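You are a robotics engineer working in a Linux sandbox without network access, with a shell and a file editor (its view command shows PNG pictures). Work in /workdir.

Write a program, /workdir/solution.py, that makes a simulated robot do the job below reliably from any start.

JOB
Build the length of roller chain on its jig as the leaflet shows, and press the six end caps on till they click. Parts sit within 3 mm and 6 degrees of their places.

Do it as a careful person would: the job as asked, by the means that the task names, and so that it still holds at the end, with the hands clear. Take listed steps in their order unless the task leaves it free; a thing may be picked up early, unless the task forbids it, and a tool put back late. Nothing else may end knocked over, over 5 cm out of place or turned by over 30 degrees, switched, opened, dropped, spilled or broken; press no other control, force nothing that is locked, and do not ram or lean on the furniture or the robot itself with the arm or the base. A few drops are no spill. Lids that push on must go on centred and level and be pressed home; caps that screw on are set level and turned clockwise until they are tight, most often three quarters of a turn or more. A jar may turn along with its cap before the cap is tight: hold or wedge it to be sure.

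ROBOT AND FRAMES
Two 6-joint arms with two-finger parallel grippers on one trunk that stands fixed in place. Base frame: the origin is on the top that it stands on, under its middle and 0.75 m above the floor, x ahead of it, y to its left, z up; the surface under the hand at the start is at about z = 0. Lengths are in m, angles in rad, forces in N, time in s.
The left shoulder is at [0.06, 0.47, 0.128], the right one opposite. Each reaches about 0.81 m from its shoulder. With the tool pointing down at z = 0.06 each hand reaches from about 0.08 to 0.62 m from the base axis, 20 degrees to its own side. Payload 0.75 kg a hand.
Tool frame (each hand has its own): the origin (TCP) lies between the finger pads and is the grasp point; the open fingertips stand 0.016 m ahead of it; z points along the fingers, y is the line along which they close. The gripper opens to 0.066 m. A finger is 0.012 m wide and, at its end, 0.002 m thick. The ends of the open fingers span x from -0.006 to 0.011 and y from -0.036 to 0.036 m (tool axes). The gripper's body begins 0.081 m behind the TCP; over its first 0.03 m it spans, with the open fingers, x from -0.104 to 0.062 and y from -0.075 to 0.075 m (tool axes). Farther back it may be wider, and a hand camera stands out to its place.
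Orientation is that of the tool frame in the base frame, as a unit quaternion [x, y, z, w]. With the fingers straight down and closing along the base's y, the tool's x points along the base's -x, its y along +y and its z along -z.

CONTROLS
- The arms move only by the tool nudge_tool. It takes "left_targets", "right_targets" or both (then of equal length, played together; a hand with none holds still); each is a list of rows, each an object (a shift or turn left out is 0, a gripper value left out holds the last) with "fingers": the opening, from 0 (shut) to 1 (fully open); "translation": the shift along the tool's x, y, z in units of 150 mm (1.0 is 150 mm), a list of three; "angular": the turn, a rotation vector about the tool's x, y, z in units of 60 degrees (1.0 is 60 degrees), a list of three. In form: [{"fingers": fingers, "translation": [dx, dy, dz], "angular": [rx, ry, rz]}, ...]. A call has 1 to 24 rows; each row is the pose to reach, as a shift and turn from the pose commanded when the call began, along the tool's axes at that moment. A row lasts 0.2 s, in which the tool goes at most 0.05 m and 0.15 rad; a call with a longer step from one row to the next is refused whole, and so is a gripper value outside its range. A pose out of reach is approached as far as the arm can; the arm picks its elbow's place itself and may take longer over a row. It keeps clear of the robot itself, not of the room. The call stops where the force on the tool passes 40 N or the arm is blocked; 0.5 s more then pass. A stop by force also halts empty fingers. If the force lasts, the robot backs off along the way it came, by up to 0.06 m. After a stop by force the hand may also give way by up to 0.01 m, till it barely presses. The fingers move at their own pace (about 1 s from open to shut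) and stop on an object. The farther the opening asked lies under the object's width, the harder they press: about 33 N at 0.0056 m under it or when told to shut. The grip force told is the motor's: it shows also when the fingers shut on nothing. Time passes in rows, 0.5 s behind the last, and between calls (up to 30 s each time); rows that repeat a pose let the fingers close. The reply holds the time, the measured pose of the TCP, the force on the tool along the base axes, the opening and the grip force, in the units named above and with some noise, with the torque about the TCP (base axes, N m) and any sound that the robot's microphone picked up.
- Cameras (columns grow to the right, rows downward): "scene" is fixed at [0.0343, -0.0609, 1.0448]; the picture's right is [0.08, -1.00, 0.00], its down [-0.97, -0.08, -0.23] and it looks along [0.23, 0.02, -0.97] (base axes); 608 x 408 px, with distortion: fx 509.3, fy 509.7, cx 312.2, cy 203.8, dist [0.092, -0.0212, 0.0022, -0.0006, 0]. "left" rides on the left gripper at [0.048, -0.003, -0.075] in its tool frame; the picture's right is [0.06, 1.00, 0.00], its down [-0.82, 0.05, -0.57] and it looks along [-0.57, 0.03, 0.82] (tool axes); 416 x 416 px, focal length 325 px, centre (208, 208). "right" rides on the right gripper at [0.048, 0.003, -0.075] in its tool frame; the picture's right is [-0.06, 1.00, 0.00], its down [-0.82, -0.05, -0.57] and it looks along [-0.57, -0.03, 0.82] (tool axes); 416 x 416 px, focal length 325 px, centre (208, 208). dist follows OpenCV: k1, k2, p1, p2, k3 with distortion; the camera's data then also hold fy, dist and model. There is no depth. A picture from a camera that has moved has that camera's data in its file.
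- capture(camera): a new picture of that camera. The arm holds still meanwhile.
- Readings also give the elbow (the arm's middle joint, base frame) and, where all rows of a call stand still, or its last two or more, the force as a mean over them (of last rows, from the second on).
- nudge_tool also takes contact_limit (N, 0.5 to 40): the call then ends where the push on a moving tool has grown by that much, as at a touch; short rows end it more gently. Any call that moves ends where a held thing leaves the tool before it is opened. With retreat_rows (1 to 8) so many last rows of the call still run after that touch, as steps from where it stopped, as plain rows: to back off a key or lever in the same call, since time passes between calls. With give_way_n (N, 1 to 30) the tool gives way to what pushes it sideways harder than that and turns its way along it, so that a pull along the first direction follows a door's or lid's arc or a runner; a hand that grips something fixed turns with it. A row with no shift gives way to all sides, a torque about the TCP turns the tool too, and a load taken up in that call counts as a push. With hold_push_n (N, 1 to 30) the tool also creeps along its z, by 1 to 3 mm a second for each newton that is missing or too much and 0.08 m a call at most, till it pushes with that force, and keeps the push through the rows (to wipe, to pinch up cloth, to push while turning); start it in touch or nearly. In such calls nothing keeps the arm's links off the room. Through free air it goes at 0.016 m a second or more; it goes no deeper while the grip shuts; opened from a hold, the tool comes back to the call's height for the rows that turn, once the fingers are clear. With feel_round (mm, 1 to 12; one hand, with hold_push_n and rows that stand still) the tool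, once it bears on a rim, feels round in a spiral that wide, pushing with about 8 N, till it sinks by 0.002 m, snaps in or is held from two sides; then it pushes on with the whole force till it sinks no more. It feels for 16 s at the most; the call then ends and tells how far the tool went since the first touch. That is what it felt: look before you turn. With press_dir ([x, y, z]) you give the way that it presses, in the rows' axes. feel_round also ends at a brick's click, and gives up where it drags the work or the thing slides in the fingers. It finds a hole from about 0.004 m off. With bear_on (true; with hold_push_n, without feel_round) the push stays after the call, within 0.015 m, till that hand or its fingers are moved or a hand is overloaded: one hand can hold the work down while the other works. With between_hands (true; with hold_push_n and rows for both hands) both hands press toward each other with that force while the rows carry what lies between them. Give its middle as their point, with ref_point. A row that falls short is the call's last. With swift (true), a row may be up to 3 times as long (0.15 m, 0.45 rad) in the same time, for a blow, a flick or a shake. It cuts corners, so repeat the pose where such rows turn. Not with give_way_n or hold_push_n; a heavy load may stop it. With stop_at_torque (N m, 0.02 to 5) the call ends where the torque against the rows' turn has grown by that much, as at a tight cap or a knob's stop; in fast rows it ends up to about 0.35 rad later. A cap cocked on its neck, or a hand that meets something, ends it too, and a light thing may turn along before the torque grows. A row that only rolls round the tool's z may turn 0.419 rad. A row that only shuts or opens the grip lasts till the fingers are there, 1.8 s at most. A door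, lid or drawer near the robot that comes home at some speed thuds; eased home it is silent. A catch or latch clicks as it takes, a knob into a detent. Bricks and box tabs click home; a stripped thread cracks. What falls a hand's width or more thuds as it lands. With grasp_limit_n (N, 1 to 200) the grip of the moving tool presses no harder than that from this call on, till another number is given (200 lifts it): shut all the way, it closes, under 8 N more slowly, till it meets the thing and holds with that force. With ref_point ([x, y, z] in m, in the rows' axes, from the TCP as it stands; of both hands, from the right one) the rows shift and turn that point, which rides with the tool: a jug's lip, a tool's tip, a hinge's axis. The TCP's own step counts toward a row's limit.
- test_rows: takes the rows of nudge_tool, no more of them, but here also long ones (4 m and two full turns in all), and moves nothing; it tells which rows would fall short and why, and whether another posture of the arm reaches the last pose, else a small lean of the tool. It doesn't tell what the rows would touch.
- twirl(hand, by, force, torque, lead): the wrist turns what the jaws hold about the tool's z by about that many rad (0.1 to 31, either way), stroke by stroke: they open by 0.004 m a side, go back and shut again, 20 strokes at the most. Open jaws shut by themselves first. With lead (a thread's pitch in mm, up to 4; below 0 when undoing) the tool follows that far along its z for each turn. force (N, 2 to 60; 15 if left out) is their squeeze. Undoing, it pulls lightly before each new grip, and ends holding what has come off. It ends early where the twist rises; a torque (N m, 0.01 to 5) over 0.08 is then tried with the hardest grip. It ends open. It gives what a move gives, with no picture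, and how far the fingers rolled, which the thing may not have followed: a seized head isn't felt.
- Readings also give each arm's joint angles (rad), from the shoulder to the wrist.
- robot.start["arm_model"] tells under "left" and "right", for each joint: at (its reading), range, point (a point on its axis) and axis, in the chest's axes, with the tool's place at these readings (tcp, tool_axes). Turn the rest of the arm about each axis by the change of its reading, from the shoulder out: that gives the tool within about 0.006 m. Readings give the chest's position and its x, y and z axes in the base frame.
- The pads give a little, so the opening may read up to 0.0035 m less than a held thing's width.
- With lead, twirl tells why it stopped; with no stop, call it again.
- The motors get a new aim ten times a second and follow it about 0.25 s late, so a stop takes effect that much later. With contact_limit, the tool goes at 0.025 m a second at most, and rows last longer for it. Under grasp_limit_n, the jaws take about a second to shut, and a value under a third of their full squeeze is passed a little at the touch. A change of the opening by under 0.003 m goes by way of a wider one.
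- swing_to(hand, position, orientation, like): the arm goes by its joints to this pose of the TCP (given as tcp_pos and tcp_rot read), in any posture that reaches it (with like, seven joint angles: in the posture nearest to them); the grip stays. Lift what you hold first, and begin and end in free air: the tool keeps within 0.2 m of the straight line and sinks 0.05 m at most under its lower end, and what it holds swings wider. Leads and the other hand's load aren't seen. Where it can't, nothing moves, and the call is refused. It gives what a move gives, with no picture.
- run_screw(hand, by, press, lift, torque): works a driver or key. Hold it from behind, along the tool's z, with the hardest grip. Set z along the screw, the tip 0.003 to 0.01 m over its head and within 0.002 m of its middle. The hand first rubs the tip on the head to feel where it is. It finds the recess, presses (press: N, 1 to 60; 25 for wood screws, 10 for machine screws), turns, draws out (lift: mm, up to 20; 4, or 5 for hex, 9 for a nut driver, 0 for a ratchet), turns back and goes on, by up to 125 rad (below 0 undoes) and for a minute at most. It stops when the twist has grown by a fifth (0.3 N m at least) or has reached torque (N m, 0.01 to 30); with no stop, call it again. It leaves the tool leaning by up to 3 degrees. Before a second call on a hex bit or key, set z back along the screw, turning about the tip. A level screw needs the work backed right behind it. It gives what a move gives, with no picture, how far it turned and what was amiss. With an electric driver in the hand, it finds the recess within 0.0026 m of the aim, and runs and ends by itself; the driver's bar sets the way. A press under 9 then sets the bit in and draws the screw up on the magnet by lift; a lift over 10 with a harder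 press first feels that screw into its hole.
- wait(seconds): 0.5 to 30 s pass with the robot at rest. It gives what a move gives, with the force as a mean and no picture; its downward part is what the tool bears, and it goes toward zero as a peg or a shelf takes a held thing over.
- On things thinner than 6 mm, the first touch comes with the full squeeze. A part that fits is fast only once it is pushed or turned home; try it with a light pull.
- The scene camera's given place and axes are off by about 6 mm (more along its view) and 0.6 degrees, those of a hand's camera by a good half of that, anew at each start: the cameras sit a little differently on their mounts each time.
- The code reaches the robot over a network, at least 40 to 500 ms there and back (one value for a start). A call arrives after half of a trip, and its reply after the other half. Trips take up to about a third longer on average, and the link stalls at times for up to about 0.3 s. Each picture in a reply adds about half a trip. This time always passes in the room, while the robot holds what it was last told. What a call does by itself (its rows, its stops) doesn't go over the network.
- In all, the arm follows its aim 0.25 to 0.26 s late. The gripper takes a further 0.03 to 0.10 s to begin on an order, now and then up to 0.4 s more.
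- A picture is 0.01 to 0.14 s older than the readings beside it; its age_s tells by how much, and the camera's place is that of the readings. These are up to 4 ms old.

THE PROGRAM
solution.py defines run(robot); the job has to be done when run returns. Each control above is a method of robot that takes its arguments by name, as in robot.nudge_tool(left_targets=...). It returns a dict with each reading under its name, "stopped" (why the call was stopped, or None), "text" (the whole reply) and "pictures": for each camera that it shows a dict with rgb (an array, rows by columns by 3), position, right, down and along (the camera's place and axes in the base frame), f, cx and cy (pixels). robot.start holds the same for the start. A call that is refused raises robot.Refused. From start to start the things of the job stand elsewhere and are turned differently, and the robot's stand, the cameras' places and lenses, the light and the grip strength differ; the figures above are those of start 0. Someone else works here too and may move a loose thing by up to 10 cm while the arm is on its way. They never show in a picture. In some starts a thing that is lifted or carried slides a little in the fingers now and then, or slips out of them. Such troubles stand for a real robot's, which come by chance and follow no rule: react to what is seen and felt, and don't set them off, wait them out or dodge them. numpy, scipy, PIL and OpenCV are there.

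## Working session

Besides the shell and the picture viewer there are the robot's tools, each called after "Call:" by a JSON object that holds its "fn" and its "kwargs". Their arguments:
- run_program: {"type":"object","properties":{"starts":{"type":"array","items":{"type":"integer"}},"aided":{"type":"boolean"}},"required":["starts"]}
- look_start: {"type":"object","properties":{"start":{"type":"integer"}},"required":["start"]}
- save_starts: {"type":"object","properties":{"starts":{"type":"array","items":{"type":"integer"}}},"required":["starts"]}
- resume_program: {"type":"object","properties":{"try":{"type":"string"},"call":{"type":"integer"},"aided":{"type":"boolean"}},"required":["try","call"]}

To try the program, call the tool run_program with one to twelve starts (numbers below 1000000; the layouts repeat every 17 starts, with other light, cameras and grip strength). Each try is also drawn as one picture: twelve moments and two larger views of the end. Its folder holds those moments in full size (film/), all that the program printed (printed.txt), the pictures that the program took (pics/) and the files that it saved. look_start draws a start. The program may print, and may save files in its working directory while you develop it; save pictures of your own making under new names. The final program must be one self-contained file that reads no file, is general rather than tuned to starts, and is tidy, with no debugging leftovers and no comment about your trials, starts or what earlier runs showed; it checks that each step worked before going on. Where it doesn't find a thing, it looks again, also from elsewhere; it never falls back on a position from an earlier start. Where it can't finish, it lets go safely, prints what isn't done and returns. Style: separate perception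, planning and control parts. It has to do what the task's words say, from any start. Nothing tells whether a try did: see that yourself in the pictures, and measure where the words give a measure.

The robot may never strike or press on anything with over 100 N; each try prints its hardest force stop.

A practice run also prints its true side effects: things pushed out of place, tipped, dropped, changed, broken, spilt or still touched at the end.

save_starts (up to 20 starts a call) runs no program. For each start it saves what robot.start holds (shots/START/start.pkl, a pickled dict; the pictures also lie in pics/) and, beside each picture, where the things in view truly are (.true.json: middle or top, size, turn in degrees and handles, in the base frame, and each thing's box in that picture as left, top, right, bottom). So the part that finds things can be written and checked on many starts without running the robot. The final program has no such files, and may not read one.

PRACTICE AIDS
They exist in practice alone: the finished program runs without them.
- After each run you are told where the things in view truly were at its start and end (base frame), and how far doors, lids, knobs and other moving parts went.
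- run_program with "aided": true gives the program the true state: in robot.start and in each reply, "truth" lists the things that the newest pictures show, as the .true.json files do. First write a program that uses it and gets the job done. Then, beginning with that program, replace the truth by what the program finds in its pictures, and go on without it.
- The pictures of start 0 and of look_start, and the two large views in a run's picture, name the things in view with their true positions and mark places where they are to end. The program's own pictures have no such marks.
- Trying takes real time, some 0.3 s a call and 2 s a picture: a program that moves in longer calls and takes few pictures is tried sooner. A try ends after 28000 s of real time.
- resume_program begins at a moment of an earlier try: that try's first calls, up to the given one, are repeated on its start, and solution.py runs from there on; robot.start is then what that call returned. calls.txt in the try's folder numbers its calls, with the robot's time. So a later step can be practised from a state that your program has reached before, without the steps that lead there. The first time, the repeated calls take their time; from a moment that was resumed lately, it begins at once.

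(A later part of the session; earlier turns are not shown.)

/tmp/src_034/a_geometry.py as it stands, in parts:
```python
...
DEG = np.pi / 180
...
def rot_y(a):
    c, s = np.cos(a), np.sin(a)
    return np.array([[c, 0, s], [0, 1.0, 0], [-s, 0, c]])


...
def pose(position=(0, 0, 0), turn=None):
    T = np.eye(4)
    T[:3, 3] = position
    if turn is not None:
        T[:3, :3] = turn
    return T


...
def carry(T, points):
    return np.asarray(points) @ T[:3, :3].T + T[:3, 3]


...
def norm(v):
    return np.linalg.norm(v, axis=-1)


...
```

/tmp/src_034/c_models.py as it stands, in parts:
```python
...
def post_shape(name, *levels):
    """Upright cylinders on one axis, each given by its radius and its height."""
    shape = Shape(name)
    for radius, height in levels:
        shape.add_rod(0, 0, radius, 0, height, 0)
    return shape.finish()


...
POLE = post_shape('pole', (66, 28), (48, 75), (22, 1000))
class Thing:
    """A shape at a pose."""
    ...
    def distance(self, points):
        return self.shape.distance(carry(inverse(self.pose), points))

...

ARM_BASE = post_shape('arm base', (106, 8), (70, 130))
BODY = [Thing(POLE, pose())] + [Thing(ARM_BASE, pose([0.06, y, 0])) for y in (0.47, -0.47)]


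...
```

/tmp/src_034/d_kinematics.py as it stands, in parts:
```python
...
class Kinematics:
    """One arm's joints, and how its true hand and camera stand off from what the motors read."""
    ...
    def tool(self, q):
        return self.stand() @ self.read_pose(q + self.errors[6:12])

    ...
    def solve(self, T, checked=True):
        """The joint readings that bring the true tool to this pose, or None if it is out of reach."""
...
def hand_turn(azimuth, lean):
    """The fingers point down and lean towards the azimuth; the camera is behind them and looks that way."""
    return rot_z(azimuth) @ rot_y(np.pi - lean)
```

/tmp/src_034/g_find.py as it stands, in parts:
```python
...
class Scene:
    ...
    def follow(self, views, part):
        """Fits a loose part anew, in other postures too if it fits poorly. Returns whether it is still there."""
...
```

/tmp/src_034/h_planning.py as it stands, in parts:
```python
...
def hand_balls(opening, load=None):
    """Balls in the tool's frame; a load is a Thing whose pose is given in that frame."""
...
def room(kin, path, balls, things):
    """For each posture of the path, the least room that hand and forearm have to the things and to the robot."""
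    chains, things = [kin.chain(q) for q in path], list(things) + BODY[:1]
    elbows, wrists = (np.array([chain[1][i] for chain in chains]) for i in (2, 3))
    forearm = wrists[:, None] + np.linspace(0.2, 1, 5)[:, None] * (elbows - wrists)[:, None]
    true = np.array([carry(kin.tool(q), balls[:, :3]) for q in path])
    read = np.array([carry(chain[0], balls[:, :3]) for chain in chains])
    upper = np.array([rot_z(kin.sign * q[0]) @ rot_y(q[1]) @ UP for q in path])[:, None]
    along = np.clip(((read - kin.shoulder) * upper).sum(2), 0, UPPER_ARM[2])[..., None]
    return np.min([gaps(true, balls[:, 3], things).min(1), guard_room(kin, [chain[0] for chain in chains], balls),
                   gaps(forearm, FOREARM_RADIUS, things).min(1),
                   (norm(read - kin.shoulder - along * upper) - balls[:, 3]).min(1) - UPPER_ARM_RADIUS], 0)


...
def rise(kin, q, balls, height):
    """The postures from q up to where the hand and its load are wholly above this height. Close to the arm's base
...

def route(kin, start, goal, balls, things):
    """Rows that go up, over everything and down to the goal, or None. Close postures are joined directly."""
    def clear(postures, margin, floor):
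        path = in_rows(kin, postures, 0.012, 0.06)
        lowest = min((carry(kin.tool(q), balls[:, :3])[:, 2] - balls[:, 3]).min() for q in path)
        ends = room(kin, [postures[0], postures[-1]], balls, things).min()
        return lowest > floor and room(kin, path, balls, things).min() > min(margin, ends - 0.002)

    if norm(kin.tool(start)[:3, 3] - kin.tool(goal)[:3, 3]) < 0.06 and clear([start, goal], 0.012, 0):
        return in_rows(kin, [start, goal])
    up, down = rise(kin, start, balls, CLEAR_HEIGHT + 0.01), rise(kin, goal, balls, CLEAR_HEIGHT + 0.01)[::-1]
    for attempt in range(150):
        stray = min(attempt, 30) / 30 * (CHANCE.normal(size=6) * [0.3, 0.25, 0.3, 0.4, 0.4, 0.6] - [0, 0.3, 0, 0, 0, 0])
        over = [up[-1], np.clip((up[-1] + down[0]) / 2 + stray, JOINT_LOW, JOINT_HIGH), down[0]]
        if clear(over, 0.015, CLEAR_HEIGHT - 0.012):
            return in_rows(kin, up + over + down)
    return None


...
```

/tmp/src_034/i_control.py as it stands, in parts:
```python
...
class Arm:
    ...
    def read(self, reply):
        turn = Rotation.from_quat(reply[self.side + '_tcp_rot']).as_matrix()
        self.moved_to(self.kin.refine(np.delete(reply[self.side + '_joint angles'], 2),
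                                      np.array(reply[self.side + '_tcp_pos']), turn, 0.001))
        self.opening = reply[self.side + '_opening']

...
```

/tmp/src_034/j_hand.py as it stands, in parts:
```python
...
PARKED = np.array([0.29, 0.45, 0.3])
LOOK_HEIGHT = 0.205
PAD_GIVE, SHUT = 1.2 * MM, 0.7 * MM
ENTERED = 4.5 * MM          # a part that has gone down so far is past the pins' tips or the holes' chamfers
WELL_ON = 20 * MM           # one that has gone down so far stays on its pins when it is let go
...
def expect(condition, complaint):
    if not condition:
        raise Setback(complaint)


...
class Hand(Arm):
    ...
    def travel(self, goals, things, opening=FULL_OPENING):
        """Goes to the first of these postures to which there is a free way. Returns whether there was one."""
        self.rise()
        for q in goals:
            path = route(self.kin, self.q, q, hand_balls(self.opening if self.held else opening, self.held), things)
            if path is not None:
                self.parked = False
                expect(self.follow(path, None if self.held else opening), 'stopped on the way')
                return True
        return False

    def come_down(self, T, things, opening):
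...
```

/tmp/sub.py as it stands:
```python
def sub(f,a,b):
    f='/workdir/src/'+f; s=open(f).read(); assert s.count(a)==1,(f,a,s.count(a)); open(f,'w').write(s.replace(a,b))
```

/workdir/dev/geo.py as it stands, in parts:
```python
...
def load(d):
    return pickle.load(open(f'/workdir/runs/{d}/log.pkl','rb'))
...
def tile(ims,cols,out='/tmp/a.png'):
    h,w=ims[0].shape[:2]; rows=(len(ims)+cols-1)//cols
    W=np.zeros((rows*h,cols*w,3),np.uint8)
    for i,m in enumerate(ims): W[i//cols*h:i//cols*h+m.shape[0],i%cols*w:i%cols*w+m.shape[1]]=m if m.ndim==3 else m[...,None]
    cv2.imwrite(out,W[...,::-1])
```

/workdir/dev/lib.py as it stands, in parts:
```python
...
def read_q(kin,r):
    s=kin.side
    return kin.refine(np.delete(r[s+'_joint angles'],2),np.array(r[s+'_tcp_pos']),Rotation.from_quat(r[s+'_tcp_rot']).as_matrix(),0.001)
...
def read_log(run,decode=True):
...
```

View /tmp/a.png

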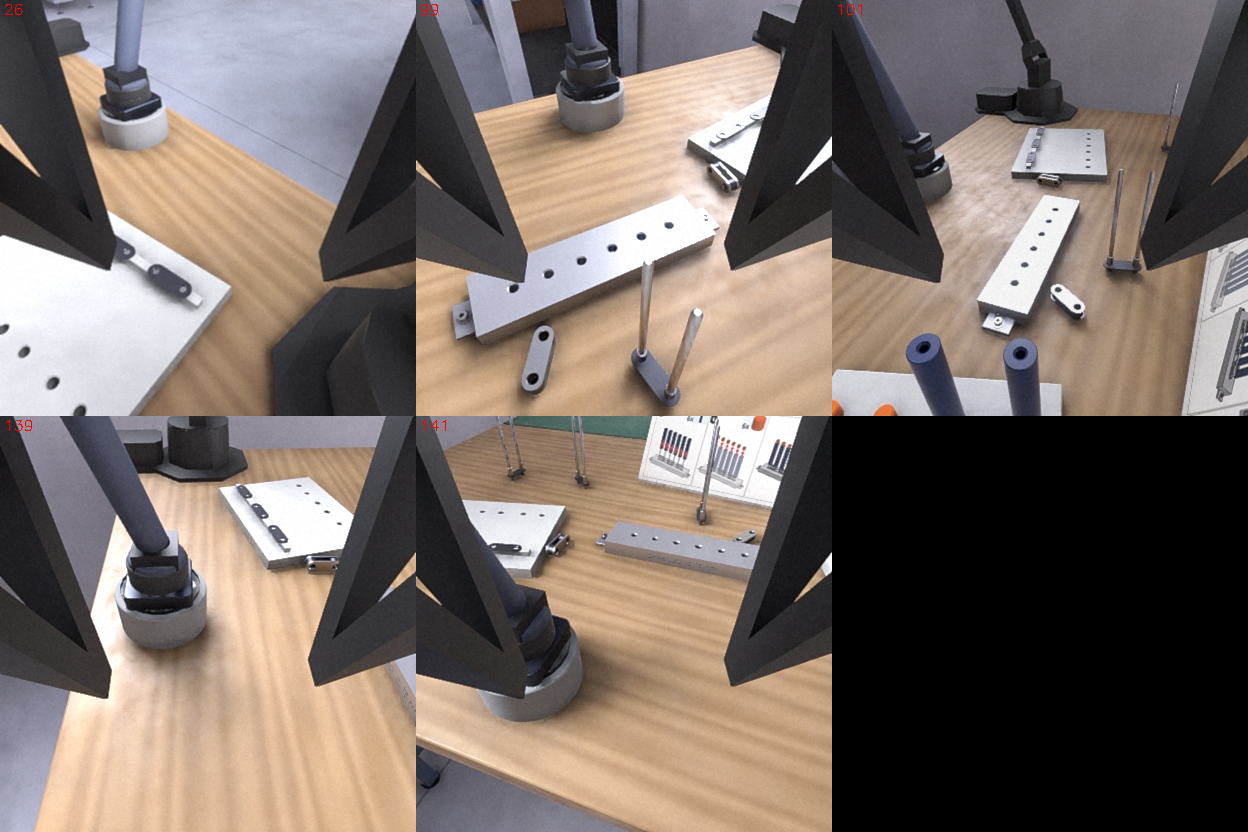

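```bash
cd /workdir; cat src/b_shape.py; sed -n 115,148p src/c_models.py
```

```text
# ======================================================================================================
# Models of the things. They are drawn up in millimetres, with z up from their feet and x along their length.
# ======================================================================================================

class Shape:
    """A rigid thing made of upright cylinders and boxes, with the edges that a picture shows of it."""

    def __init__(self, name):
        self.name = name
        self.cylinders = np.zeros((0, 5))       # x, y, radius, bottom, top
        self.boxes = np.zeros((0, 6))           # x, y, half length, half width, bottom, top
        self.rods = np.zeros((0, 6))            # where outlines are sampled: x, y, radius, z, slope, weight
        self.rims = np.zeros((0, 16))           # point, tangent, both faces' normals, hole, dark hole, weights

    def add_rim(self, points, tangents, face, other_face, weights, hole=False, dark=False):
        """Edges between two faces. The weights hold where one of the faces is in sight, and where both are."""
        columns = np.broadcast_arrays(points * MM, tangents, face, other_face)
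        self.rims = np.vstack([self.rims, np.hstack([*columns, np.tile([hole, dark, *weights], (len(points), 1))])])

    def add_line(self, a, b, face, other_face, count, weights):
        a, b = np.array(a, float), np.array(b, float)
        self.add_rim(a + (np.arange(count)[:, None] + 0.5) / count * (b - a), unit(b - a), face, other_face, weights)

    def add_arc(self, x, y, z, radius, up, count, weights, start=0.0, sweep=2 * np.pi):
        out = circle(start + sweep * (np.arange(count) + 0.5) / count)
        self.add_rim([x, y, z] + radius * out, np.cross(UP, out), up * UP, out, weights)

    def add_hole(self, x, y, z, radius, up, count, dark=True):
        """The mouth of a dark hole, or of one that is seen through."""
        out = circle(2 * np.pi * (np.arange(count) + 0.5) / count)
        self.add_rim([x, y, z] + radius * out, np.cross(UP, out), up * UP, up * UP if dark else -out,
                     (1, float(dark)), True, dark)

    def add_rod(self, x, y, radius, bottom, top, count, top_radius=None, weight=1.0):
        """A cylinder or cone, of which the outline is seen."""
        top_radius = radius if top_radius is None else top_radius
        share = (np.arange(count) + 0.5) / count
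        sizes = np.broadcast_arrays(x, y, radius + share * (top_radius - radius), bottom + share * (top - bottom))
        rest = np.tile([(top_radius - radius) / (top - bottom), weight], (count, 1))
        self.rods = np.vstack([self.rods, np.hstack([np.column_stack(sizes) * MM, rest])])
        self.cylinders = np.vstack([self.cylinders, np.array([x, y, min(radius, top_radius), bottom, top]) * MM])

    def add_block(self, x, y, length, width, bottom, top, spacing=None, weight=1.0):
        """A box; with a spacing, the edges of its top are sampled."""
        self.boxes = np.vstack([self.boxes, np.array([x, y, length / 2, width / 2, bottom, top]) * MM])
        corners = np.array([[1, -1, 0], [1, 1, 0], [-1, 1, 0], [-1, -1, 0]]) * [length / 2, width / 2, 0] + [x, y, top]
        for a, b in zip(corners, np.roll(corners, -1, 0)) if spacing else ():
            self.add_line(a, b, UP, unit(np.cross(b - a, UP)), max(round(norm(b - a) / spacing), 1), (weight, weight))

    def add_link_plate(self, radius, bottom, top, bottom_weights, top_weights):
        self.add_block(0, 0, 2 * PIN_X, 2 * radius, bottom, top)
        for side in (1, -1):
            self.add_rod(side * PIN_X, 0, radius, bottom, top, 0)
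            for z, up, weights in ((bottom, -1, bottom_weights), (top, 1, top_weights)):
                self.add_arc(side * PIN_X, 0, z, radius, up, 12, weights, -side * np.pi / 2, np.pi)
                self.add_line([-PIN_X, side * radius, z], [PIN_X, side * radius, z], up * UP,
                              np.array([0.0, side, 0]), 10, weights)

    def finish(self):
        """Works out the bounds, points all over each box and cylinder, and balls that fill the cylinders."""
        x, y, radius, bottom, top = self.cylinders.T
        boxes = np.vstack([self.boxes, np.column_stack([x, y, radius, radius, bottom, top])])
        self.low = np.r_[(boxes[:, :2] - boxes[:, 2:4]).min(0), boxes[:, 4].min()]
        self.high = np.r_[(boxes[:, :2] + boxes[:, 2:4]).max(0), boxes[:, 5].max()]
        self.middle, self.radius = (self.low + self.high) / 2, norm(self.high - self.low) / 2
        self.round, self.flip = not len(self.boxes), pose(2 * self.middle, rot_x(np.pi))
        self.corners = np.array(list(itertools.product(*zip(self.low, self.high))))
        self.solids = [grid(*(np.linspace(low, high, 2 + int((high - low) / 0.04)) for low, high in
                              ((x - a, x + a), (y - b, y + b), (bottom, top))))
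                       for x, y, a, b, bottom, top in self.boxes]
        self.solids += [np.vstack([[x, y, z] + radius * circle(np.arange(12) * np.pi / 6)
                                   for z in np.linspace(bottom, top, 2 + int((top - bottom) / 0.04))])
                        for x, y, radius, bottom, top in self.cylinders]
        self.balls = np.array([(x, y, z, radius) for x, y, radius, bottom, top in self.cylinders
                               for z in np.linspace(bottom, top, 1 + int((top - bottom) / 0.012))]).reshape(-1, 4)
        return self

    def edges(self, eye):
        """The edges seen from this place: points, tangents, which of them ring a dark hole, and weights."""
        rims = self.rims
        sight = unit(eye - rims[:, :3])
        faces = sum((sight * rims[:, i:i + 3]).sum(1) > 0.02 for i in (6, 9))
        weights = np.choose(faces, [0, rims[:, 14], rims[:, 15]])
        parts = [np.column_stack([rims[:, :6], rims[:, 12:14], weights])[weights > 0]]
        x, y, radius, z, slope, weight = self.rods.T
        cosine = (radius + slope * (eye[2] - z)) / np.maximum(np.hypot(eye[0] - x, eye[1] - y), 1e-9)
        for side in (1, -1):
            out = circle(np.arctan2(eye[1] - y, eye[0] - x) + side * np.arccos(np.clip(cosine, -1, 1)))
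            rows = np.column_stack([np.column_stack([x, y, z]) + radius[:, None] * out, slope[:, None] * out + UP,
                                    0 * z, 0 * z, weight])
            parts.append(rows[np.abs(cosine) < 0.9])
        rows = np.vstack(parts)
        mouths = rows[:, :3] + rows[:, 6:7] * np.sign(eye[2] - rows[:, 2:3]) * UP * 2.2 * MM
        rows = rows[~self.hides(mouths, eye, -0.1 * MM)]
        return rows[:, :3], rows[:, 3:6], rows[:, 7] > 0, rows[:, 8]

    def hides(self, points, eye, margin):
        """Which points the thing, grown by the margin, hides from the eye."""
        ray = eye - points
        ray = np.where(np.abs(ray) < 1e-9, 1e-9, ray)[:, None, :]
        points = points[:, None, :]
        hidden = np.zeros(len(points), bool)
        if len(self.cylinders):
            x, y, radius, bottom, top = self.cylinders.T
            t0, t1 = (bottom - margin - points[..., 2]) / ray[..., 2], (top + margin - points[..., 2]) / ray[..., 2]
            first, last = np.maximum(np.minimum(t0, t1), 0), np.minimum(np.maximum(t0, t1), 1)
            dx, dy = points[..., 0] - x, points[..., 1] - y
            t = np.clip(-(dx * ray[..., 0] + dy * ray[..., 1]) / (ray[..., :2] ** 2).sum(-1), first, last)
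            hidden |= ((first < last) & (np.hypot(dx + t * ray[..., 0], dy + t * ray[..., 1]) < radius + margin)).any(1)
        if len(self.boxes):
            x, y, a, b, bottom, top = self.boxes.T
            t0 = (np.column_stack([x - a, y - b, bottom]) - margin - points) / ray
            t1 = (np.column_stack([x + a, y + b, top]) + margin - points) / ray
            first, last = np.maximum(np.minimum(t0, t1).max(-1), 0), np.minimum(np.maximum(t0, t1).min(-1), 1)
            hidden |= (first < last).any(1)
        return hidden

    def distance(self, points):
        """How far each point is from the thing; below zero inside it."""
        px, py, pz = points.T[:, :, None]
        x, y, radius, bottom, top = self.cylinders.T
        round_gaps = np.stack([np.hypot(px - x, py - y) - radius, np.maximum(bottom - pz, pz - top)], -1)
        x, y, a, b, bottom, top = self.boxes.T
        box_gaps = np.stack([np.abs(px - x) - a, np.abs(py - y) - b, np.maximum(bottom - pz, pz - top)], -1)
        return np.hstack([norm(np.maximum(g, 0)) + np.minimum(g.max(-1), 0) for g in (round_gaps, box_gaps)]).min(1)
    shape.add_block(0, 0, length, width, 0, height)
    return shape.finish()


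def post_shape(name, *levels):
    """Upright cylinders on one axis, each given by its radius and its height."""
    shape = Shape(name)
    for radius, height in levels:
        shape.add_rod(0, 0, radius, 0, height, 0)
    return shape.finish()


PIN_LINK, INNER_LINK, OUTER_PLATE = pin_link_shape(), inner_link_shape(), outer_plate_shape()
ROLLER, END_CAP = roller_shape(), end_cap_shape()
JIG, PLATE_TRAY, ROLLER_TRAY, LEAFLET = jig_shape(), plate_tray_shape(), roller_tray_shape(), leaflet_shape()
SHAFTS = {PIN_LINK: shaft_shape(PIN_RADIUS, PIN_X, -PIN_X), ROLLER: shaft_shape(ROLLER_RADIUS, 0)}
POLE = post_shape('pole', (66, 28), (48, 75), (22, 1000))


class Thing:
    """A shape at a pose."""

    def __init__(self, shape, T):
        self.shape, self.pose = shape, T
        self.share = self.evidence = 0.0        # how well pictures bore it out when it was fitted

    @property
    def middle(self):
        return carry(self.pose, self.shape.middle)

    def strayed(self, T):
        """How far the thing's corners lie, at the most, from where that pose has them."""
        return norm(carry(T, self.shape.corners) - carry(self.pose, self.shape.corners)).max()
```

```bash
cd /workdir; cat src/hh_moves.py; cat dev/c7.py; cat dev/resume.sh; sed -n 105,116p src/g_find.py; sed -n 226,234p src/g_find.py
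```

```text
# ======================================================================================================
# Planning: grasps, and the moves that take a part to its slot
# ======================================================================================================

EYE_IN_TOOL = np.array([48, 0, -75]) * MM


class Grasp:
    """A way to hold a part: the pads close on a point in it, which lies so deep along the fingers (mm). With a roll,
    the hand comes from the part's side."""

    def __init__(self, point, azimuth, lean, depth, width, cost, roll=0.0):
        self.pinch = np.array([0.175 * depth, 0, depth]) * MM
        self.pose = pose(np.array(point) * MM, rot_x(roll) @ hand_turn(azimuth * DEG, lean * DEG)) @ pose(-self.pinch)
        self.width, self.at_tips = width * MM, depth > 15.5
        x, _, z = inverse(self.pose)[:3, 3] - EYE_IN_TOOL
        self.cost = cost + min(max(7 - np.arctan2(-x, z) / DEG, 0) / 4, 1.5) ** 2       # the feet should be in sight


def grasps(height, azimuth, width, leans, best_lean, depths, cost, offsets=(0,), roll=0.0):
    return [Grasp((x, 0, height), azimuth, lean, depth, width,
                  cost + min(((lean - best_lean) / 35) ** 2, 2) + 0.4 * i, roll)
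            for lean in leans for i, depth in enumerate(depths) for x in offsets]


def turns(count, flips):
    return [pose(turn=rot_z(2 * np.pi * i / count)) @ flip for i in range(count) for flip in flips]


ENDS, SIDES_ON = 90, 0      # the azimuths at which the fingers close along a link and across it
GRASPS = {
    PIN_LINK: grasps(60, ENDS, 37.1, range(-35, 76, 10), 33, (4, 12, 14.5), 0)
    + grasps(45, ENDS, 37.1, range(35, 76, 10), 40, (4, 12, 14.5), 0.2)
    + grasps(80, ENDS, 37.1, range(-35, 76, 10), 25, (4, 12, 14.5), 0.6)
    + grasps(105, ENDS, 37.1, range(-35, 76, 10), 20, (4, 12, 15), 1.5)
    + grasps(45, ENDS, 37.1, (-120, -105, -90, -75, -60, -50, 85, 100, 115), 0, (13,), -1)
    + [grasp for azimuth in (ENDS - 18, ENDS, ENDS + 18) for grasp in grasps(     # by one pin, if it lies hemmed in
        50, azimuth, 2 * PIN_RADIUS, (-130, -115, -100, -80, 80, 100, 115, 130), 0, (13,), 2.5, (-PIN_X, PIN_X))],
    INNER_LINK: grasps(7, ENDS, 47.4, range(-45, 66, 10), 25, (11.5, 13.5), 0)
    + grasps(7, SIDES_ON, 15.7, range(-30, 46, 15), 0, (11.5, 13.5), 0.5)
    + grasps(7, SIDES_ON, 15.7, range(-60, 61, 15), 0, (13,), 1.5, (-16, 16))
    + grasps(7, SIDES_ON, 14, (-20, 0, 20, 40), 0, (13,), 0, (0, -12, 12), QUARTER),
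    OUTER_PLATE: grasps(1.1, SIDES_ON, 15.7, range(-30, 46, 10), 0, (12,), 0)
    + grasps(1.1, SIDES_ON, 15.7, (0,), 0, (15.6,), 1.5) + grasps(1.1, ENDS, 47.4, range(-30, 31, 15), 0, (15.6,), 2.5)
    + grasps(1.1, ENDS, 47.4, (-60, -45, 45, 60), 0, (12.5,), 1)
    + [grasp for roll in (90, 70) for grasp in grasps(1.1, SIDES_ON, 2.2, (0, 15), 0, (19,), 2, (0,), roll * DEG)],
    ROLLER: grasps(96, SIDES_ON, 20.5, range(-45, 76, 10), 5, (4, 9.5), 0),
    END_CAP: grasps(8.5, SIDES_ON, 15.8, range(-40, 66, 10), 5, (12, 13.5), 0)
    + grasps(6.5, SIDES_ON, 15.8, [*range(-150, -115, 5), *range(125, 151, 5)], 0, (13.5,), 0)}
# How the shut fingertips may be set on a part to press it down.
PRESSES = {shape: grasps(top + 3.5, ENDS, 0, range(35, 76, 10), 45, (16.6,), 0)
           for shape, top in ((PIN_LINK, 11.1), (INNER_LINK, 14), (OUTER_PLATE, 2.2))}
PRESSES[END_CAP] = grasps(14.7, SIDES_ON, 0, (0, 10), 0, (16.6,), 0) + grasps(17, SIDES_ON, 0, (20, 35), 0, (16.6,), 1)
SYMMETRIES = {shape: turns(count, [pose()] + [shape.flip] * flips) for shape, count, flips in (
    (PIN_LINK, 2, False), (INNER_LINK, 2, True), (OUTER_PLATE, 2, True), (ROLLER, 16, True), (END_CAP, 16, False))}
# How a part may be set down on the way: its turn and the yaws to try.
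WAYSIDE_RESTS = {PIN_LINK: [(rot_x(92.2 * DEG), range(0, 360, 30)), (np.eye(3), range(0, 180, 30))],
                 OUTER_PLATE: [(np.eye(3), range(0, 180, 30)), (rot_x(QUARTER), range(0, 180, 45))],
                 INNER_LINK: [(np.eye(3), range(0, 180, 30)), (rot_x(QUARTER), range(0, 180, 45))],
                 ROLLER: [(np.eye(3), [0])], END_CAP: [(np.eye(3), [0]), (rot_x(103 * DEG), range(0, 360, 45))]}
PICK_SPARES, RELEASE_SPARE = (18 * MM, 8 * MM, 4 * MM), 7 * MM      # how much wider than the part the fingers stand
HOVER = 22 * MM
EXTRA_MOVE = 3.0
STRAYING = 3 * MM * circle(np.arange(8) * np.pi / 4)        # how far beside its goal a hand may come down


class Hold:
    """A hand at a site: the part's pose there, the fingers' opening, and how far above that pose the hand stops."""

    def __init__(self, cost, T=None, opening=0.0, short=0.0):
        self.cost, self.pose, self.opening, self.short = cost, T, opening, short


class Site:
    """A place where a part is taken up or set down. It goes straight up or down there by the lift."""

    def __init__(self, shape, T, things, shunned=(), slot=None, risk=0.0):
        self.shape, self.pose, self.slot, self.shunned, self.risk = shape, T, slot, shunned, risk
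        self.things = things
        self.lift = HOVER + (0.01 if slot is None else slot.depth)
        self.most_fall = 0.0 if slot is None else max(slot.depth - 0.035, 0)
        self.spares = PICK_SPARES if slot is None else (RELEASE_SPARE,)
        self.known_reaches, self.known_holds = {}, {}

    def reaches(self, kin, grasp):
        """The like poses of the part that the arm reaches with this grasp, as (cost, pose), the cheapest first."""
        if (kin, grasp) not in self.known_reaches:
            found = []
            for T in self.pose @ np.array(SYMMETRIES[self.shape]):
                tool = T @ grasp.pose
                if tool[2, 2] < -0.25 and abs(tool[2, 1]) < 0.38:
                    high = kin.solve(shifted(tool, self.lift * UP))
                    low = None if high is None else kin.solve(tool)
                    if low is not None and np.abs(high - low).max() < 1:
                        failures = sum(side == kin.side and norm(to_twist(inverse(failed) @ tool) * SHUN_SCALE) < 1
                                       for side, failed in self.shunned)
                        found.append((max(strain(kin, high), strain(kin, low)) + 10 * tool[2, 1] ** 2 + 2.5 * failures
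                                      + self.risk, T))
            self.known_reaches[kin, grasp] = sorted(found, key=lambda entry: entry[0])
        return self.known_reaches[kin, grasp]

    def least_cost(self, kin, grasp):
        return min([cost for cost, _ in self.reaches(kin, grasp)[:1]] + [np.inf])

    def hold(self, kin, grasp):
        """The best hold with this grasp that has room."""
        if (kin, grasp) not in self.known_holds:
            best = Hold(np.inf)
            for (cost, T), (i, spare) in itertools.product(self.reaches(kin, grasp), enumerate(self.spares)):
                if cost + 0.7 * i < best.cost:
                    hold = self.try_hold(kin, T, grasp.pose, min(grasp.width + spare, FULL_OPENING))
                    hold.cost += cost + 0.7 * i
                    best = min(best, hold, key=lambda option: option.cost)
            self.known_holds[kin, grasp] = best
        return self.known_holds[kin, grasp]

    def try_hold(self, kin, T, grasp_pose, opening, grace=0.0):
        """What it costs in room and in fall to come down to the part at this pose, or to leave from it."""
        heights = np.linspace(0, self.lift, int(self.lift / 0.008) + 2)
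        path = [kin.solve(shifted(T @ grasp_pose, height * UP)) for height in heights]
        if any(q is None for q in path):
            return Hold(np.inf)
        bare, laden = hand_balls(opening), hand_balls(opening, Thing(self.shape, inverse(grasp_pose)))
        things = around(self.things, carry(T, self.shape.middle), None, 0.35) + [Thing(self.shape, T)]
        tight = room(kin, path, bare, things) < -0.5 * MM - grace
        lowest = np.flatnonzero(tight).max() + 2 if tight.any() else 0
        if lowest >= len(path) or heights[lowest] > self.most_fall + 5 * grace * bool(self.most_fall):
            return Hold(np.inf)
        upper = rise(kin, path[-1], laden, CLEAR_HEIGHT + 0.01)
        if min(room(kin, upper, laden, things[:-1]).min(), room(kin, upper, bare, things).min()) < -grace:
            return Hold(np.inf)
        wide = bare + np.outer(np.clip((0.01 - bare[:, 2]) * 0.12, 0, 0.009), [0, 0, 0, 1])
        squeeze = max(-room(kin, path[lowest::2] + upper, wide, things).min(), 0)
        tips = bare[bare[:, 2] > 0]
        graze = gaps(carry(kin.tool(path[lowest]), tips[:, :3]) + STRAYING[:, None], tips[:, 3], things[:-1]).min()
        doubt = max(1 - guard_room(kin, map(kin.read_pose, path[lowest::2] + upper), bare).min() / GUARD_DOUBT, 0)
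        return Hold((squeeze / 0.006) ** 2 + (min(graze + 0.5 * MM, 0) / MM) ** 2 + 7 * doubt
                    + 2 * heights[lowest] / (self.most_fall + MM), T, opening, heights[lowest])


SHUN_SCALE = np.array([1 / 0.025] * 3 + [1 / 0.3] * 3)


class Move:
    """One hand takes a part from one site to another."""

    def __init__(self, cost, kin=None, grasp=None, start=None, end=None):
        self.cost, self.kin, self.grasp, self.start, self.end = cost, kin, grasp, start, end
        self.part = self.slot = None


def best_move(kins, start, end, limit=np.inf):
    options = [(grasp.cost + start.least_cost(kin, grasp), kin, grasp) for kin in kins for grasp in GRASPS[start.shape]]
    options = [(cost + end.least_cost(kin, grasp), kin, grasp) for cost, kin, grasp in options if cost < limit]
    best = Move(np.inf)
    for bound, kin, grasp in sorted(options, key=lambda option: option[0]):
        if bound >= min(best.cost, limit):
            break
        cost = grasp.cost + start.hold(kin, grasp).cost
        if cost < min(best.cost, limit) and cost + end.hold(kin, grasp).cost < best.cost:
            best = Move(cost + end.hold(kin, grasp).cost, kin, grasp, start, end)
    return best


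def waysides(shape, rests, things, near, shunned=()):
    """Sites on the bare table where a part can wait for another grasp: between the arms, or near a given point."""
    points = grid(np.arange(0.12, 0.45, 0.02), np.arange(-0.4, 0.41, 0.02), [0.02])
    free = np.min([thing.distance(points * [1, 1, 0] + height * UP) for thing in things for height in (0.005, 0.1)], 0)
    spots = []
    for y in (0, 0, near[1] / 4, -near[1] / 8, near[1] / 2):
        merit = np.minimum(free, 0.075) - 0.25 * np.abs(points[:, 1] - y) - 0.08 * np.abs(points[:, 0] - 0.22) \
            - (free < 0.04) - sum(norm(points - spot) < 0.055 for spot in spots + [near])
        spots.append(points[merit.argmax()])
    poses = [pose(spot * [1, 1, 0], rot_z(yaw * DEG)) @ resting(shape, turn, shape.middle[2])
             for turn, yaws in rests for spot in spots for yaw in yaws]
    return [Site(shape, T, things, shunned, risk=2.0 * (shape is PIN_LINK and T[2, 2] > 0.5)) for T in poses
            if min(thing.distance(carry(T, shape.balls[:, :3])).min() for thing in things) > 0.022]


def plan_set_down(kin, held, width, tool, things):
    """A move that sets down a part which lies thus in the fingers: squarely if it can, else as it hangs."""
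    actual = Grasp((0, 0, 0), 0, 0, 0, width / MM, 0)
    actual.pose = inverse(held.pose)
    best = Move(np.inf)
    for rests in (WAYSIDE_RESTS[held.shape], [(hand_turn(0, 0) @ held.pose[:3, :3], range(0, 360, 45))]):
        for site in waysides(held.shape, rests, things, tool[:3, 3]) if best.kin is None else ():
            site.most_fall = 0.02
            if best.cost > 1 and site.least_cost(kin, actual) < best.cost and site.hold(kin, actual).cost < best.cost:
                best = Move(site.hold(kin, actual).cost, kin, actual, None, site)
    return best


def plan_press(kins, slot, things):
    """A move of the shut fingertips down onto the slot's part."""
    site = Site(slot.shape, slot.pose, [thing for thing in things if thing is not slot], slot=slot)
    return min([Move(np.inf)] + [Move(press.cost + site.hold(kin, press).cost, kin, press, None, site)
                                 for kin in kins for press in PRESSES.get(slot.shape, ())], key=lambda move: move.cost)


def plan_part(kins, part, slot, slots, things, shunned):
    """The first move of the best way to fill the slot with the part: straight there, or by way of a wayside. A pin
    link can also go by way of another slot: into an empty one, or after the link in a filled one has moved on."""
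    things = [thing for thing in things if thing is not part]
    start, end = Site(part.shape, part.pose, things, shunned), Site(part.shape, slot.pose, things, shunned, slot)
    best = best_move(kins, start, end)
    for other in slots:
        if other.shape is part.shape is PIN_LINK and other is not slot and best.cost > EXTRA_MOVE:
            rest = [thing for thing in things if thing is not other]
            move = best_move(kins, start, Site(part.shape, other.pose, rest, shunned, other))
            if other.filled:
                onward = best_move(kins, Site(part.shape, other.pose, rest + [part], shunned),
                                   Site(part.shape, slot.pose, rest + [part], shunned, slot))
                move, onward.cost, onward.part = onward, move.cost + onward.cost + EXTRA_MOVE, other
            best = min(best, move, key=lambda option: option.cost)
    rests = WAYSIDE_RESTS[part.shape]
    stops = waysides(part.shape, rests, things, part.middle, shunned) if best.cost > EXTRA_MOVE else ()
    for count, wayside in enumerate(stops):
        if best.cost < EXTRA_MOVE + 1 + 0.25 * count:
            break
        second = best_move(kins, wayside, end, best.cost - EXTRA_MOVE)
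        first = best_move(kins, start, wayside, best.cost - EXTRA_MOVE - second.cost) if second.kin else second
        if first.cost + second.cost + EXTRA_MOVE < best.cost:
            best = Move(first.cost + second.cost + EXTRA_MOVE, first.kin, first.grasp, start, wayside)
    if best.kin is not None:
        best.part, best.slot = best.part or part, best.end.slot or slot
    return best


def plan_step(kins, scene, things, shunned, latest):
    """The next move towards filling one of the slots that are due, or None. Parts and slots are paired across the
    table; the part that was last set down goes first."""
    slots = sorted(scene.due, key=lambda slot: slot.middle[1])
    parts = sorted((part for part in scene.loose if part.shape is slots[0].shape), key=lambda part: part.middle[1])
    pairs = list(zip(parts, slots))[::-1]
    pairs = [pair for pair in [latest] if pair and pair[0] in parts and pair[1] in slots] + pairs
    best = Move(np.inf)
    for part, slot in pairs:
        best = min(best, plan_part(kins, part, slot, scene.slots, things, shunned), key=lambda move: move.cost)
        if best.cost < 3 * EXTRA_MOVE:
            break
    return best if best.kin else None
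from x5 import *
kins,V,sc=scene_of('029_start187',484,557,(0,1,2))
sc.find_odd_parts(V)
p=min((p for p in sc.loose if p.shape is INNER_LINK),key=lambda p:norm(p.middle[:2]-[0.217,0.082])); print(p.middle*1000)
things=[t for t in sc.things if t is not p]
st=Site(INNER_LINK,p.pose,things); en=Site(INNER_LINK,sc.slots[3].pose,things,(),sc.slots[3]); out=[]
for k in kins:
  for g in GRASPS[INNER_LINK]:
    for c,T in st.reaches(k,g):
        for i,sp in enumerate(st.spares):
            o=min(g.width+sp,FULL_OPENING); h=st.try_hold(k,T,g.pose,o)
            if h.pose is None: continue
            b=hand_balls(o); b=b[b[:,2]>0]; P=carry(T@g.pose,b[:,:3])
            cl=min((t.distance(P)-b[:,3]).min() for t in things)
            out.append((g.cost+c+h.cost+0.7*i,en.hold(k,g).cost,k.side,'w%.0f o%.0f'%(g.width*1000,o*1000),round(np.arccos(-(T@g.pose)[2,2])/DEG),round(np.arccos(-g.pose[2,2])/DEG),'d%.1f'%(g.pinch[2]*1000),'h %.1f'%h.cost,'clear %.1f'%(cl*1000)))
for o in sorted(out,key=lambda o:o[0]+min(o[1],4))[:22]: print('%.1f %.1f'%o[:2],*o[2:])
#!/bin/bash
# resume build: $1 = run, $2 = python tuple of filled slots, $3 = number of moves
cd /workdir; export LC_ALL=C
cat src/*.py dev/devwrap.py > solution.py
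(cd dev; python - "$1" <<'PY'
import sys
from lib import *
from z3 import run_errors
err,J=run_errors(sys.argv[1]); st=read_log(sys.argv[1],False)[0][2]; M={}
for s in SIDES:
    k=Kinematics(s); M[s]=(inverse(k.read_pose(read_q(k,st)))@cam_pose(st['pictures'][s])).tolist()
print('\n_ERR,_J,_M=%r,%r,%r'%({s:e.tolist() for s,e in err.items()},J.tolist(),M))
PY
) >> solution.py
cat >> solution.py <<PY
def _rig(self, robot, arm_type=Arm):
    self.robot, self.clicks = robot, 0
    self.arms = [arm_type(self, Kinematics(side)) for side in SIDES]
    start = robot.wait(seconds=0.5)
    for arm in self.arms:
        arm.read(start); arm.kin.given_mount = np.array(_M[arm.side]); arm.kin.errors = np.array(_ERR[arm.side])
Rig.__init__ = _rig
_job = Job.__init__
def _new_job(self, robot):
    _job(self, robot); self.scene = Scene(Thing(JIG, np.array(_J)))
    note('errors', _ERR, _J)
    for i in $2:
        s = self.scene.slots[i]; s.filled = s.tried = s.checked = s.home = True
Job.__init__ = _new_job
MOST_MOVES = $3
PY
python -c "import solution"
    ways = [part.pose] + [part.pose @ part.shape.flip] * (part.shape is END_CAP)
    return max(map(fitted, ways), key=lambda found: found.share + 0.01 * found.pose[2, 2])


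def sunk(part, things):
    """Whether the part reaches into the table or into one of the things; those drawn with room to spare aside."""
    things = [thing for thing in things if thing not in BODY and thing.shape is not LEAFLET]
    points = np.vstack(part.shape.solids) * [0.9, 0.85, 1] if part.shape in FLAT_SHAPES else part.shape.balls[:, :3]
    return gaps(carry(part.pose, points), np.zeros(1), things).min() < -2.5 * MM \
        or any(thing.shape is part.shape and norm(thing.middle - part.middle) < 8 * MM for thing in things)


    def fixtures(self):
        return [self.jig] + self.trays

    @property
    def others(self):
        built = [slot for slot in self.slots if slot.filled]
        return BODY + [self.leaflet] * (self.leaflet is not None) + self.loose + built

    @property
```

```bash
cd /workdir; grep -n -B9 -A14 "do not get down" runs/036_start323/notes.txt | cut -c1-210; grep -A40 "do not get down" runs/036_start323/notes.txt | tail -24 | cut -c1-210; grep -B6 "not as it seemed" runs/036_start323/notes.txt | cut -c1-210
```

```text
52-#299 in hand 0.8 [ 0.1 -0.1 -0.5  0.5 -0.2 -0.9]
53-#299 enter [[ 0.5 -0.1 -7.9]
54- [ 0.5 -0.1 -8.7]]
55-#300 slid 1.894111737757699 [ 0.3 -0.1  1.1]
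56-#308 seat pin link 3 0.7 0.7 0.5
57-#312 side 0.48 [ 0.2 -0.6 -0.6  0.   0.3 -0.2]
58-#312 MOVE inner link 1 right 2.7 [217.8  82.3   7.9] slot w 47.4 lean 65 at [0. 0. 7.] deep 13.5
59-#316 close 0.55 0.75 59 [ 0.1  0.2  0.2  0.1  0.1 -0.1]
60-#323 settled [0.1 1.8 6.4]
61:#323 SETBACK the fingers do not get down to the inner link
62-#401 found [0, 2, 3, 6, 6] 2
63-#406 seat pin link 1 0.71 0.71 0.5
64-#411 seat pin link 2 0.69 0.69 0.5
65-#416 seat pin link 3 0.69 0.69 0.5
66-#422 side 0.51 [-1.1 -0.4  0.1 -0.1 -0.1 -0. ]
67-#422 MOVE inner link 1 left 3.6 [216.8  81.6   7.9] slot w 47.4 lean 55 at [0. 0. 7.] deep 13.5
68-#425 close 0.58 0.78 94 [ 1.1 -1.7  0.6  0.2  0.5 -0.1]
69-#430 settled [ 0.5 -0.5  1.1]
70-#431 take miss [ 0.3 -0.3  0.2] open 46.1
71-#436 in hand 0.79 [-1.9  0.5  3.3 -1.1  3.2 -1.1]
72-#436 SETBACK the inner link lies badly in the fingers
73-#440 in hand 0.73 [-1.5  0.6  2.4 -0.9  3.4 -1.2]
74-#516 found [0, 2, 3, 6, 6] 2
75-#521 seat pin link 1 0.72 0.72 0.5
#535 side 0.62 [-0.2  0.2 -0.  -0.1 -0.1  0. ]
#535 MOVE inner link 1 right 2.3 [141.7   0.9   7.6] slot w 47.4 lean 65 at [0. 0. 7.] deep 11.5
#538 close 0.65 0.75 59 [ 0.4  0.1 -0.1 -0.  -0.1 -0. ]
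#544 settled [ 0.6 -0.1  1.4]
#545 take miss [ 0.6 -0.6  0.2] open 46.1
#550 in hand 0.89 [-1.  -0.1  2.3  0.1 -0.9  0.1]
#554 dip [[-0.3  0.9 -6.5]
 [-0.4  0.9 -7.1]]
#555 in hand 0.84 [-1.3 -0.1  2.7  0.6 -1.1  0.3]
#555 enter [[ 0.1  1.1 -6.1]
 [ 0.3  1.1 -6.6]]
#564 slid 129.3875775467665 [3.1 0.4 3.2]
#572 seat inner link 1 0.44 0.44 -1.0
#576 side 0.8 [ 0.3 -0.1  0.3 -0.2 -0.2  0.7]
#576 MOVE inner link 2 right 2.0 [ 324.6 -176.4    6.8] slot w 15.7 lean 15 at [0. 0. 7.] deep 11.5
#579 close 0.82 0.87 66 [-0.3  0.2  0.4 -0.1  0.  -0.8]
#584 settled [-0.2 -0.4  0.6]
#585 take miss [-0.  -0.3  0.3] open 15.100000000000001
#590 in hand 0.72 [ 0.2 -0.3  0.6 -0.2 -0.7  0.4]
#594 dip [[ 1.2  1.  -4.9]
 [ 1.1  1.  -5.4]]
#596 in hand 0.69 [ 0.2 -0.3  0.7 -0.1 -1.4  0.3]
#596 enter [[  1.7   0.8 -11.5]
 [  1.5   0.8 -12.9]]
#1040 enter [[  1.9   0.9 -10. ]]
#1047 slid 109.50138273865231 [-0.3  0.2  2.3]
#1055 seat roller 6 0.72 0.72 0.5
#1059 side 0.87 [ 0.2 -0.2  0.3  0.1  0.1  0.1]
#1059 MOVE end cap 1 right 0.0 [ 221.9 -347.    23.9] slot w 15.8 lean 10 at [0.  0.  8.5] deep 12.0
#1063 close 0.58 0.0 46 [-0.   0.   0.   0.1  0.1  0.2]
#1063 SETBACK the end cap is not as it seemed
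```

```bash
cd /workdir/src; python - <<'EOF'
exec(open('/tmp/sub.py').read())
sub('c_models.py', "POLE = post_shape('pole', (66, 28), (48, 75), (22, 1000))\n", "")
sub('c_models.py', """ARM_BASE = post_shape('arm base', (106, 8), (70, 130))
BODY = [Thing(POLE, pose())] + [Thing(ARM_BASE, pose([0.06, y, 0])) for y in (0.47, -0.47)]
""", """# The robot's own fixed parts: a pole that leans back from its foot, and the bases of the arms.
TRUNK = [Thing(post_shape('foot', (66, 28), (48, 75), (28, 110)), pose()),
         Thing(post_shape('pole', (26, 900)), pose([0, 0, 0.1], rot_y(-20 * DEG)))]
ARM_BASE = post_shape('arm base', (106, 8), (70, 130))
BODY = TRUNK + [Thing(ARM_BASE, pose([0.06, y, 0])) for y in (0.47, -0.47)]
""")
sub('h_planning.py', "list(things) + BODY[:1]", "list(things) + TRUNK")
sub('h_planning.py', '''def route(kin, start, goal, balls, things):
    """Rows that go up, over everything and down to the goal, or None. Close postures are joined directly."""''',
'''def route(kin, start, goal, balls, things, detour=False):
    """Rows that go up, over everything and down to the goal, or None. Close postures are joined directly. A detour
    leaves the straight way even where that seems to be free."""''')
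sub('h_planning.py', """    if norm(kin.tool(start)[:3, 3] - kin.tool(goal)[:3, 3]) < 0.06 and clear([start, goal], 0.012, 0):
""", """    if not detour and norm(kin.tool(start)[:3, 3] - kin.tool(goal)[:3, 3]) < 0.06 and clear([start, goal], 0.012, 0):
""")
sub('h_planning.py', "    for attempt in range(150):", "    for attempt in range(30 if detour else 0, 150):")
sub('j_hand.py', '''        """Goes to the first of these postures to which there is a free way. Returns whether there was one."""
        self.rise()
        for q in goals:
            path = route(self.kin, self.q, q, hand_balls(self.opening if self.held else opening, self.held), things)
            if path is not None:
                self.parked = False
                expect(self.follow(path, None if self.held else opening), 'stopped on the way')
                return True
        return False
''', '''        """Goes to the first of these postures to which there is a free way, by a detour where the robot balks.
        Returns whether there was such a way."""
        self.rise()
        balls = hand_balls(self.opening if self.held else opening, self.held)
        for q in goals:
            for detour in [False] + [True] * MOST_DETOURS:
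                path = route(self.kin, self.q, q, balls, things, detour)
                if path is None:
                    break
                self.parked = False
                if self.follow(path, None if self.held else opening):
                    return True
                expect(self.balked, 'stopped on the way')
        return False
''')
sub('j_hand.py', "LOOK_HEIGHT = 0.205\n", "LOOK_HEIGHT = 0.205\nMOST_DETOURS = 5\n")
EOF
cd ../dev; cat > d5.py <<'EOF'
from lib import *
D=pickle.load(open('/workdir/runs/038_start0/probe.pkl','rb')); b=hand_balls(0.066)
g=lambda T: min((t.distance(carry(T,b[:,:3]))-b[:,3]).min() for t in TRUNK)*1000
print('room at poses where the robot balks',np.sort([g(bad) for s,ok,bad,w,i in D if bad is not None]).round())
st=pickle.load(open('/workdir/runs/037_start323/st.pkl','rb')); k=Kinematics('right'); q=read_q(k,st); print(room(k,[q],b,[]))
goal=k.solve(pose([0.29,-0.45,0.3],hand_turn(0,0)))
for d in (False,True,True):
    t=time.time(); p=route(k,q,goal,b,[],d); print(None if p is None else (room(k,p,b,[])*1000).round(),time.time()-t)
EOF
python d5.py; python c7.py 2>&1 | head -14
```

```text
room at poses where the robot balks [-27. -27. -24. -22. -22. -21. -20. -20. -20. -20. -19. -18. -17. -16. -15. -15. -14. -14. -14. -14. -12. -12. -12. -12. -11. -11. -11.  -9.  -9.  -8.  -8.  -8.  -8.  -8.  -2.  -0.]
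[-0.01]
None 1.7659811973571777
None 1.3840763568878174
[-15. -13. -10.  -4.   4.  13.  24.  30.  30.  30.  30.  30.  30.  30.  30.  30.  30.  30.  30.  30.  30.  30.  30.  30.  30.  30.  30.  30.  30.  30.  30.  30.  30.  30.  30.  30.  30.  30.  30.
  30.  30.  30.] 0.018472671508789062
[217.4  81.2   8.1]
2.4 0.3 right w47 o55 25 65 d13.5 h 0.0 clear 2.7
3.1 0.0 right w47 o65 35 55 d13.5 h 1.5 clear 1.7
2.4 0.7 left w47 o55 25 65 d13.5 h 0.0 clear 2.7
2.8 0.3 right w47 o65 25 65 d13.5 h 1.1 clear 1.4
3.2 0.0 right w47 o55 35 55 d13.5 h 0.9 clear 3.0
2.7 0.6 right w47 o55 25 65 d11.5 h 0.7 clear 1.6
2.8 0.6 right w47 o51 25 65 d11.5 h 0.1 clear 2.1
3.1 0.3 right w47 o51 25 65 d13.5 h 0.0 clear 3.2
2.6 0.8 left w47 o65 35 55 d13.5 h 1.5 clear 1.7
3.5 0.0 right w47 o55 35 55 d11.5 h 1.6 clear 1.6
2.8 0.7 left w47 o65 25 65 d13.5 h 1.1 clear 1.4
2.7 0.8 left w47 o55 35 55 d13.5 h 0.9 clear 3.0
3.6 0.0 right w47 o51 35 55 d11.5 h 1.0 clear 2.1
```

```bash
cd /workdir/dev; cat > d6.py <<'EOF'
from lib import *
L=read_log('036_start323',False); ims=[]
for i in range(1054,1064):
    n,kw,r=L[i]
    if n=='capture':
        p=r['pictures'][kw['camera']]; im=np.ascontiguousarray(cv2.imdecode(np.frombuffer(p['rgb'],np.uint8),cv2.IMREAD_COLOR)[::-1,::-1]); cv2.putText(im,str(i),(3,14),0,0.5,(255,0,0),1); ims.append(im)
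        print(i,[np.round(np.array(t['centre'])*1000).astype(int).tolist() for t in r.get('truth') or [] if 'cap' in t['name']])
tile(ims[-3:],3)
EOF
python d6.py
```

```text
1055 [[175, -358, 23], [192, -421, 23]]
1057 [[175, -358, 23], [192, -421, 23]]
1059 [[175, -358, 23], [192, -421, 23]]
1063 [[175, -358, 23], [192, -421, 23]]
```

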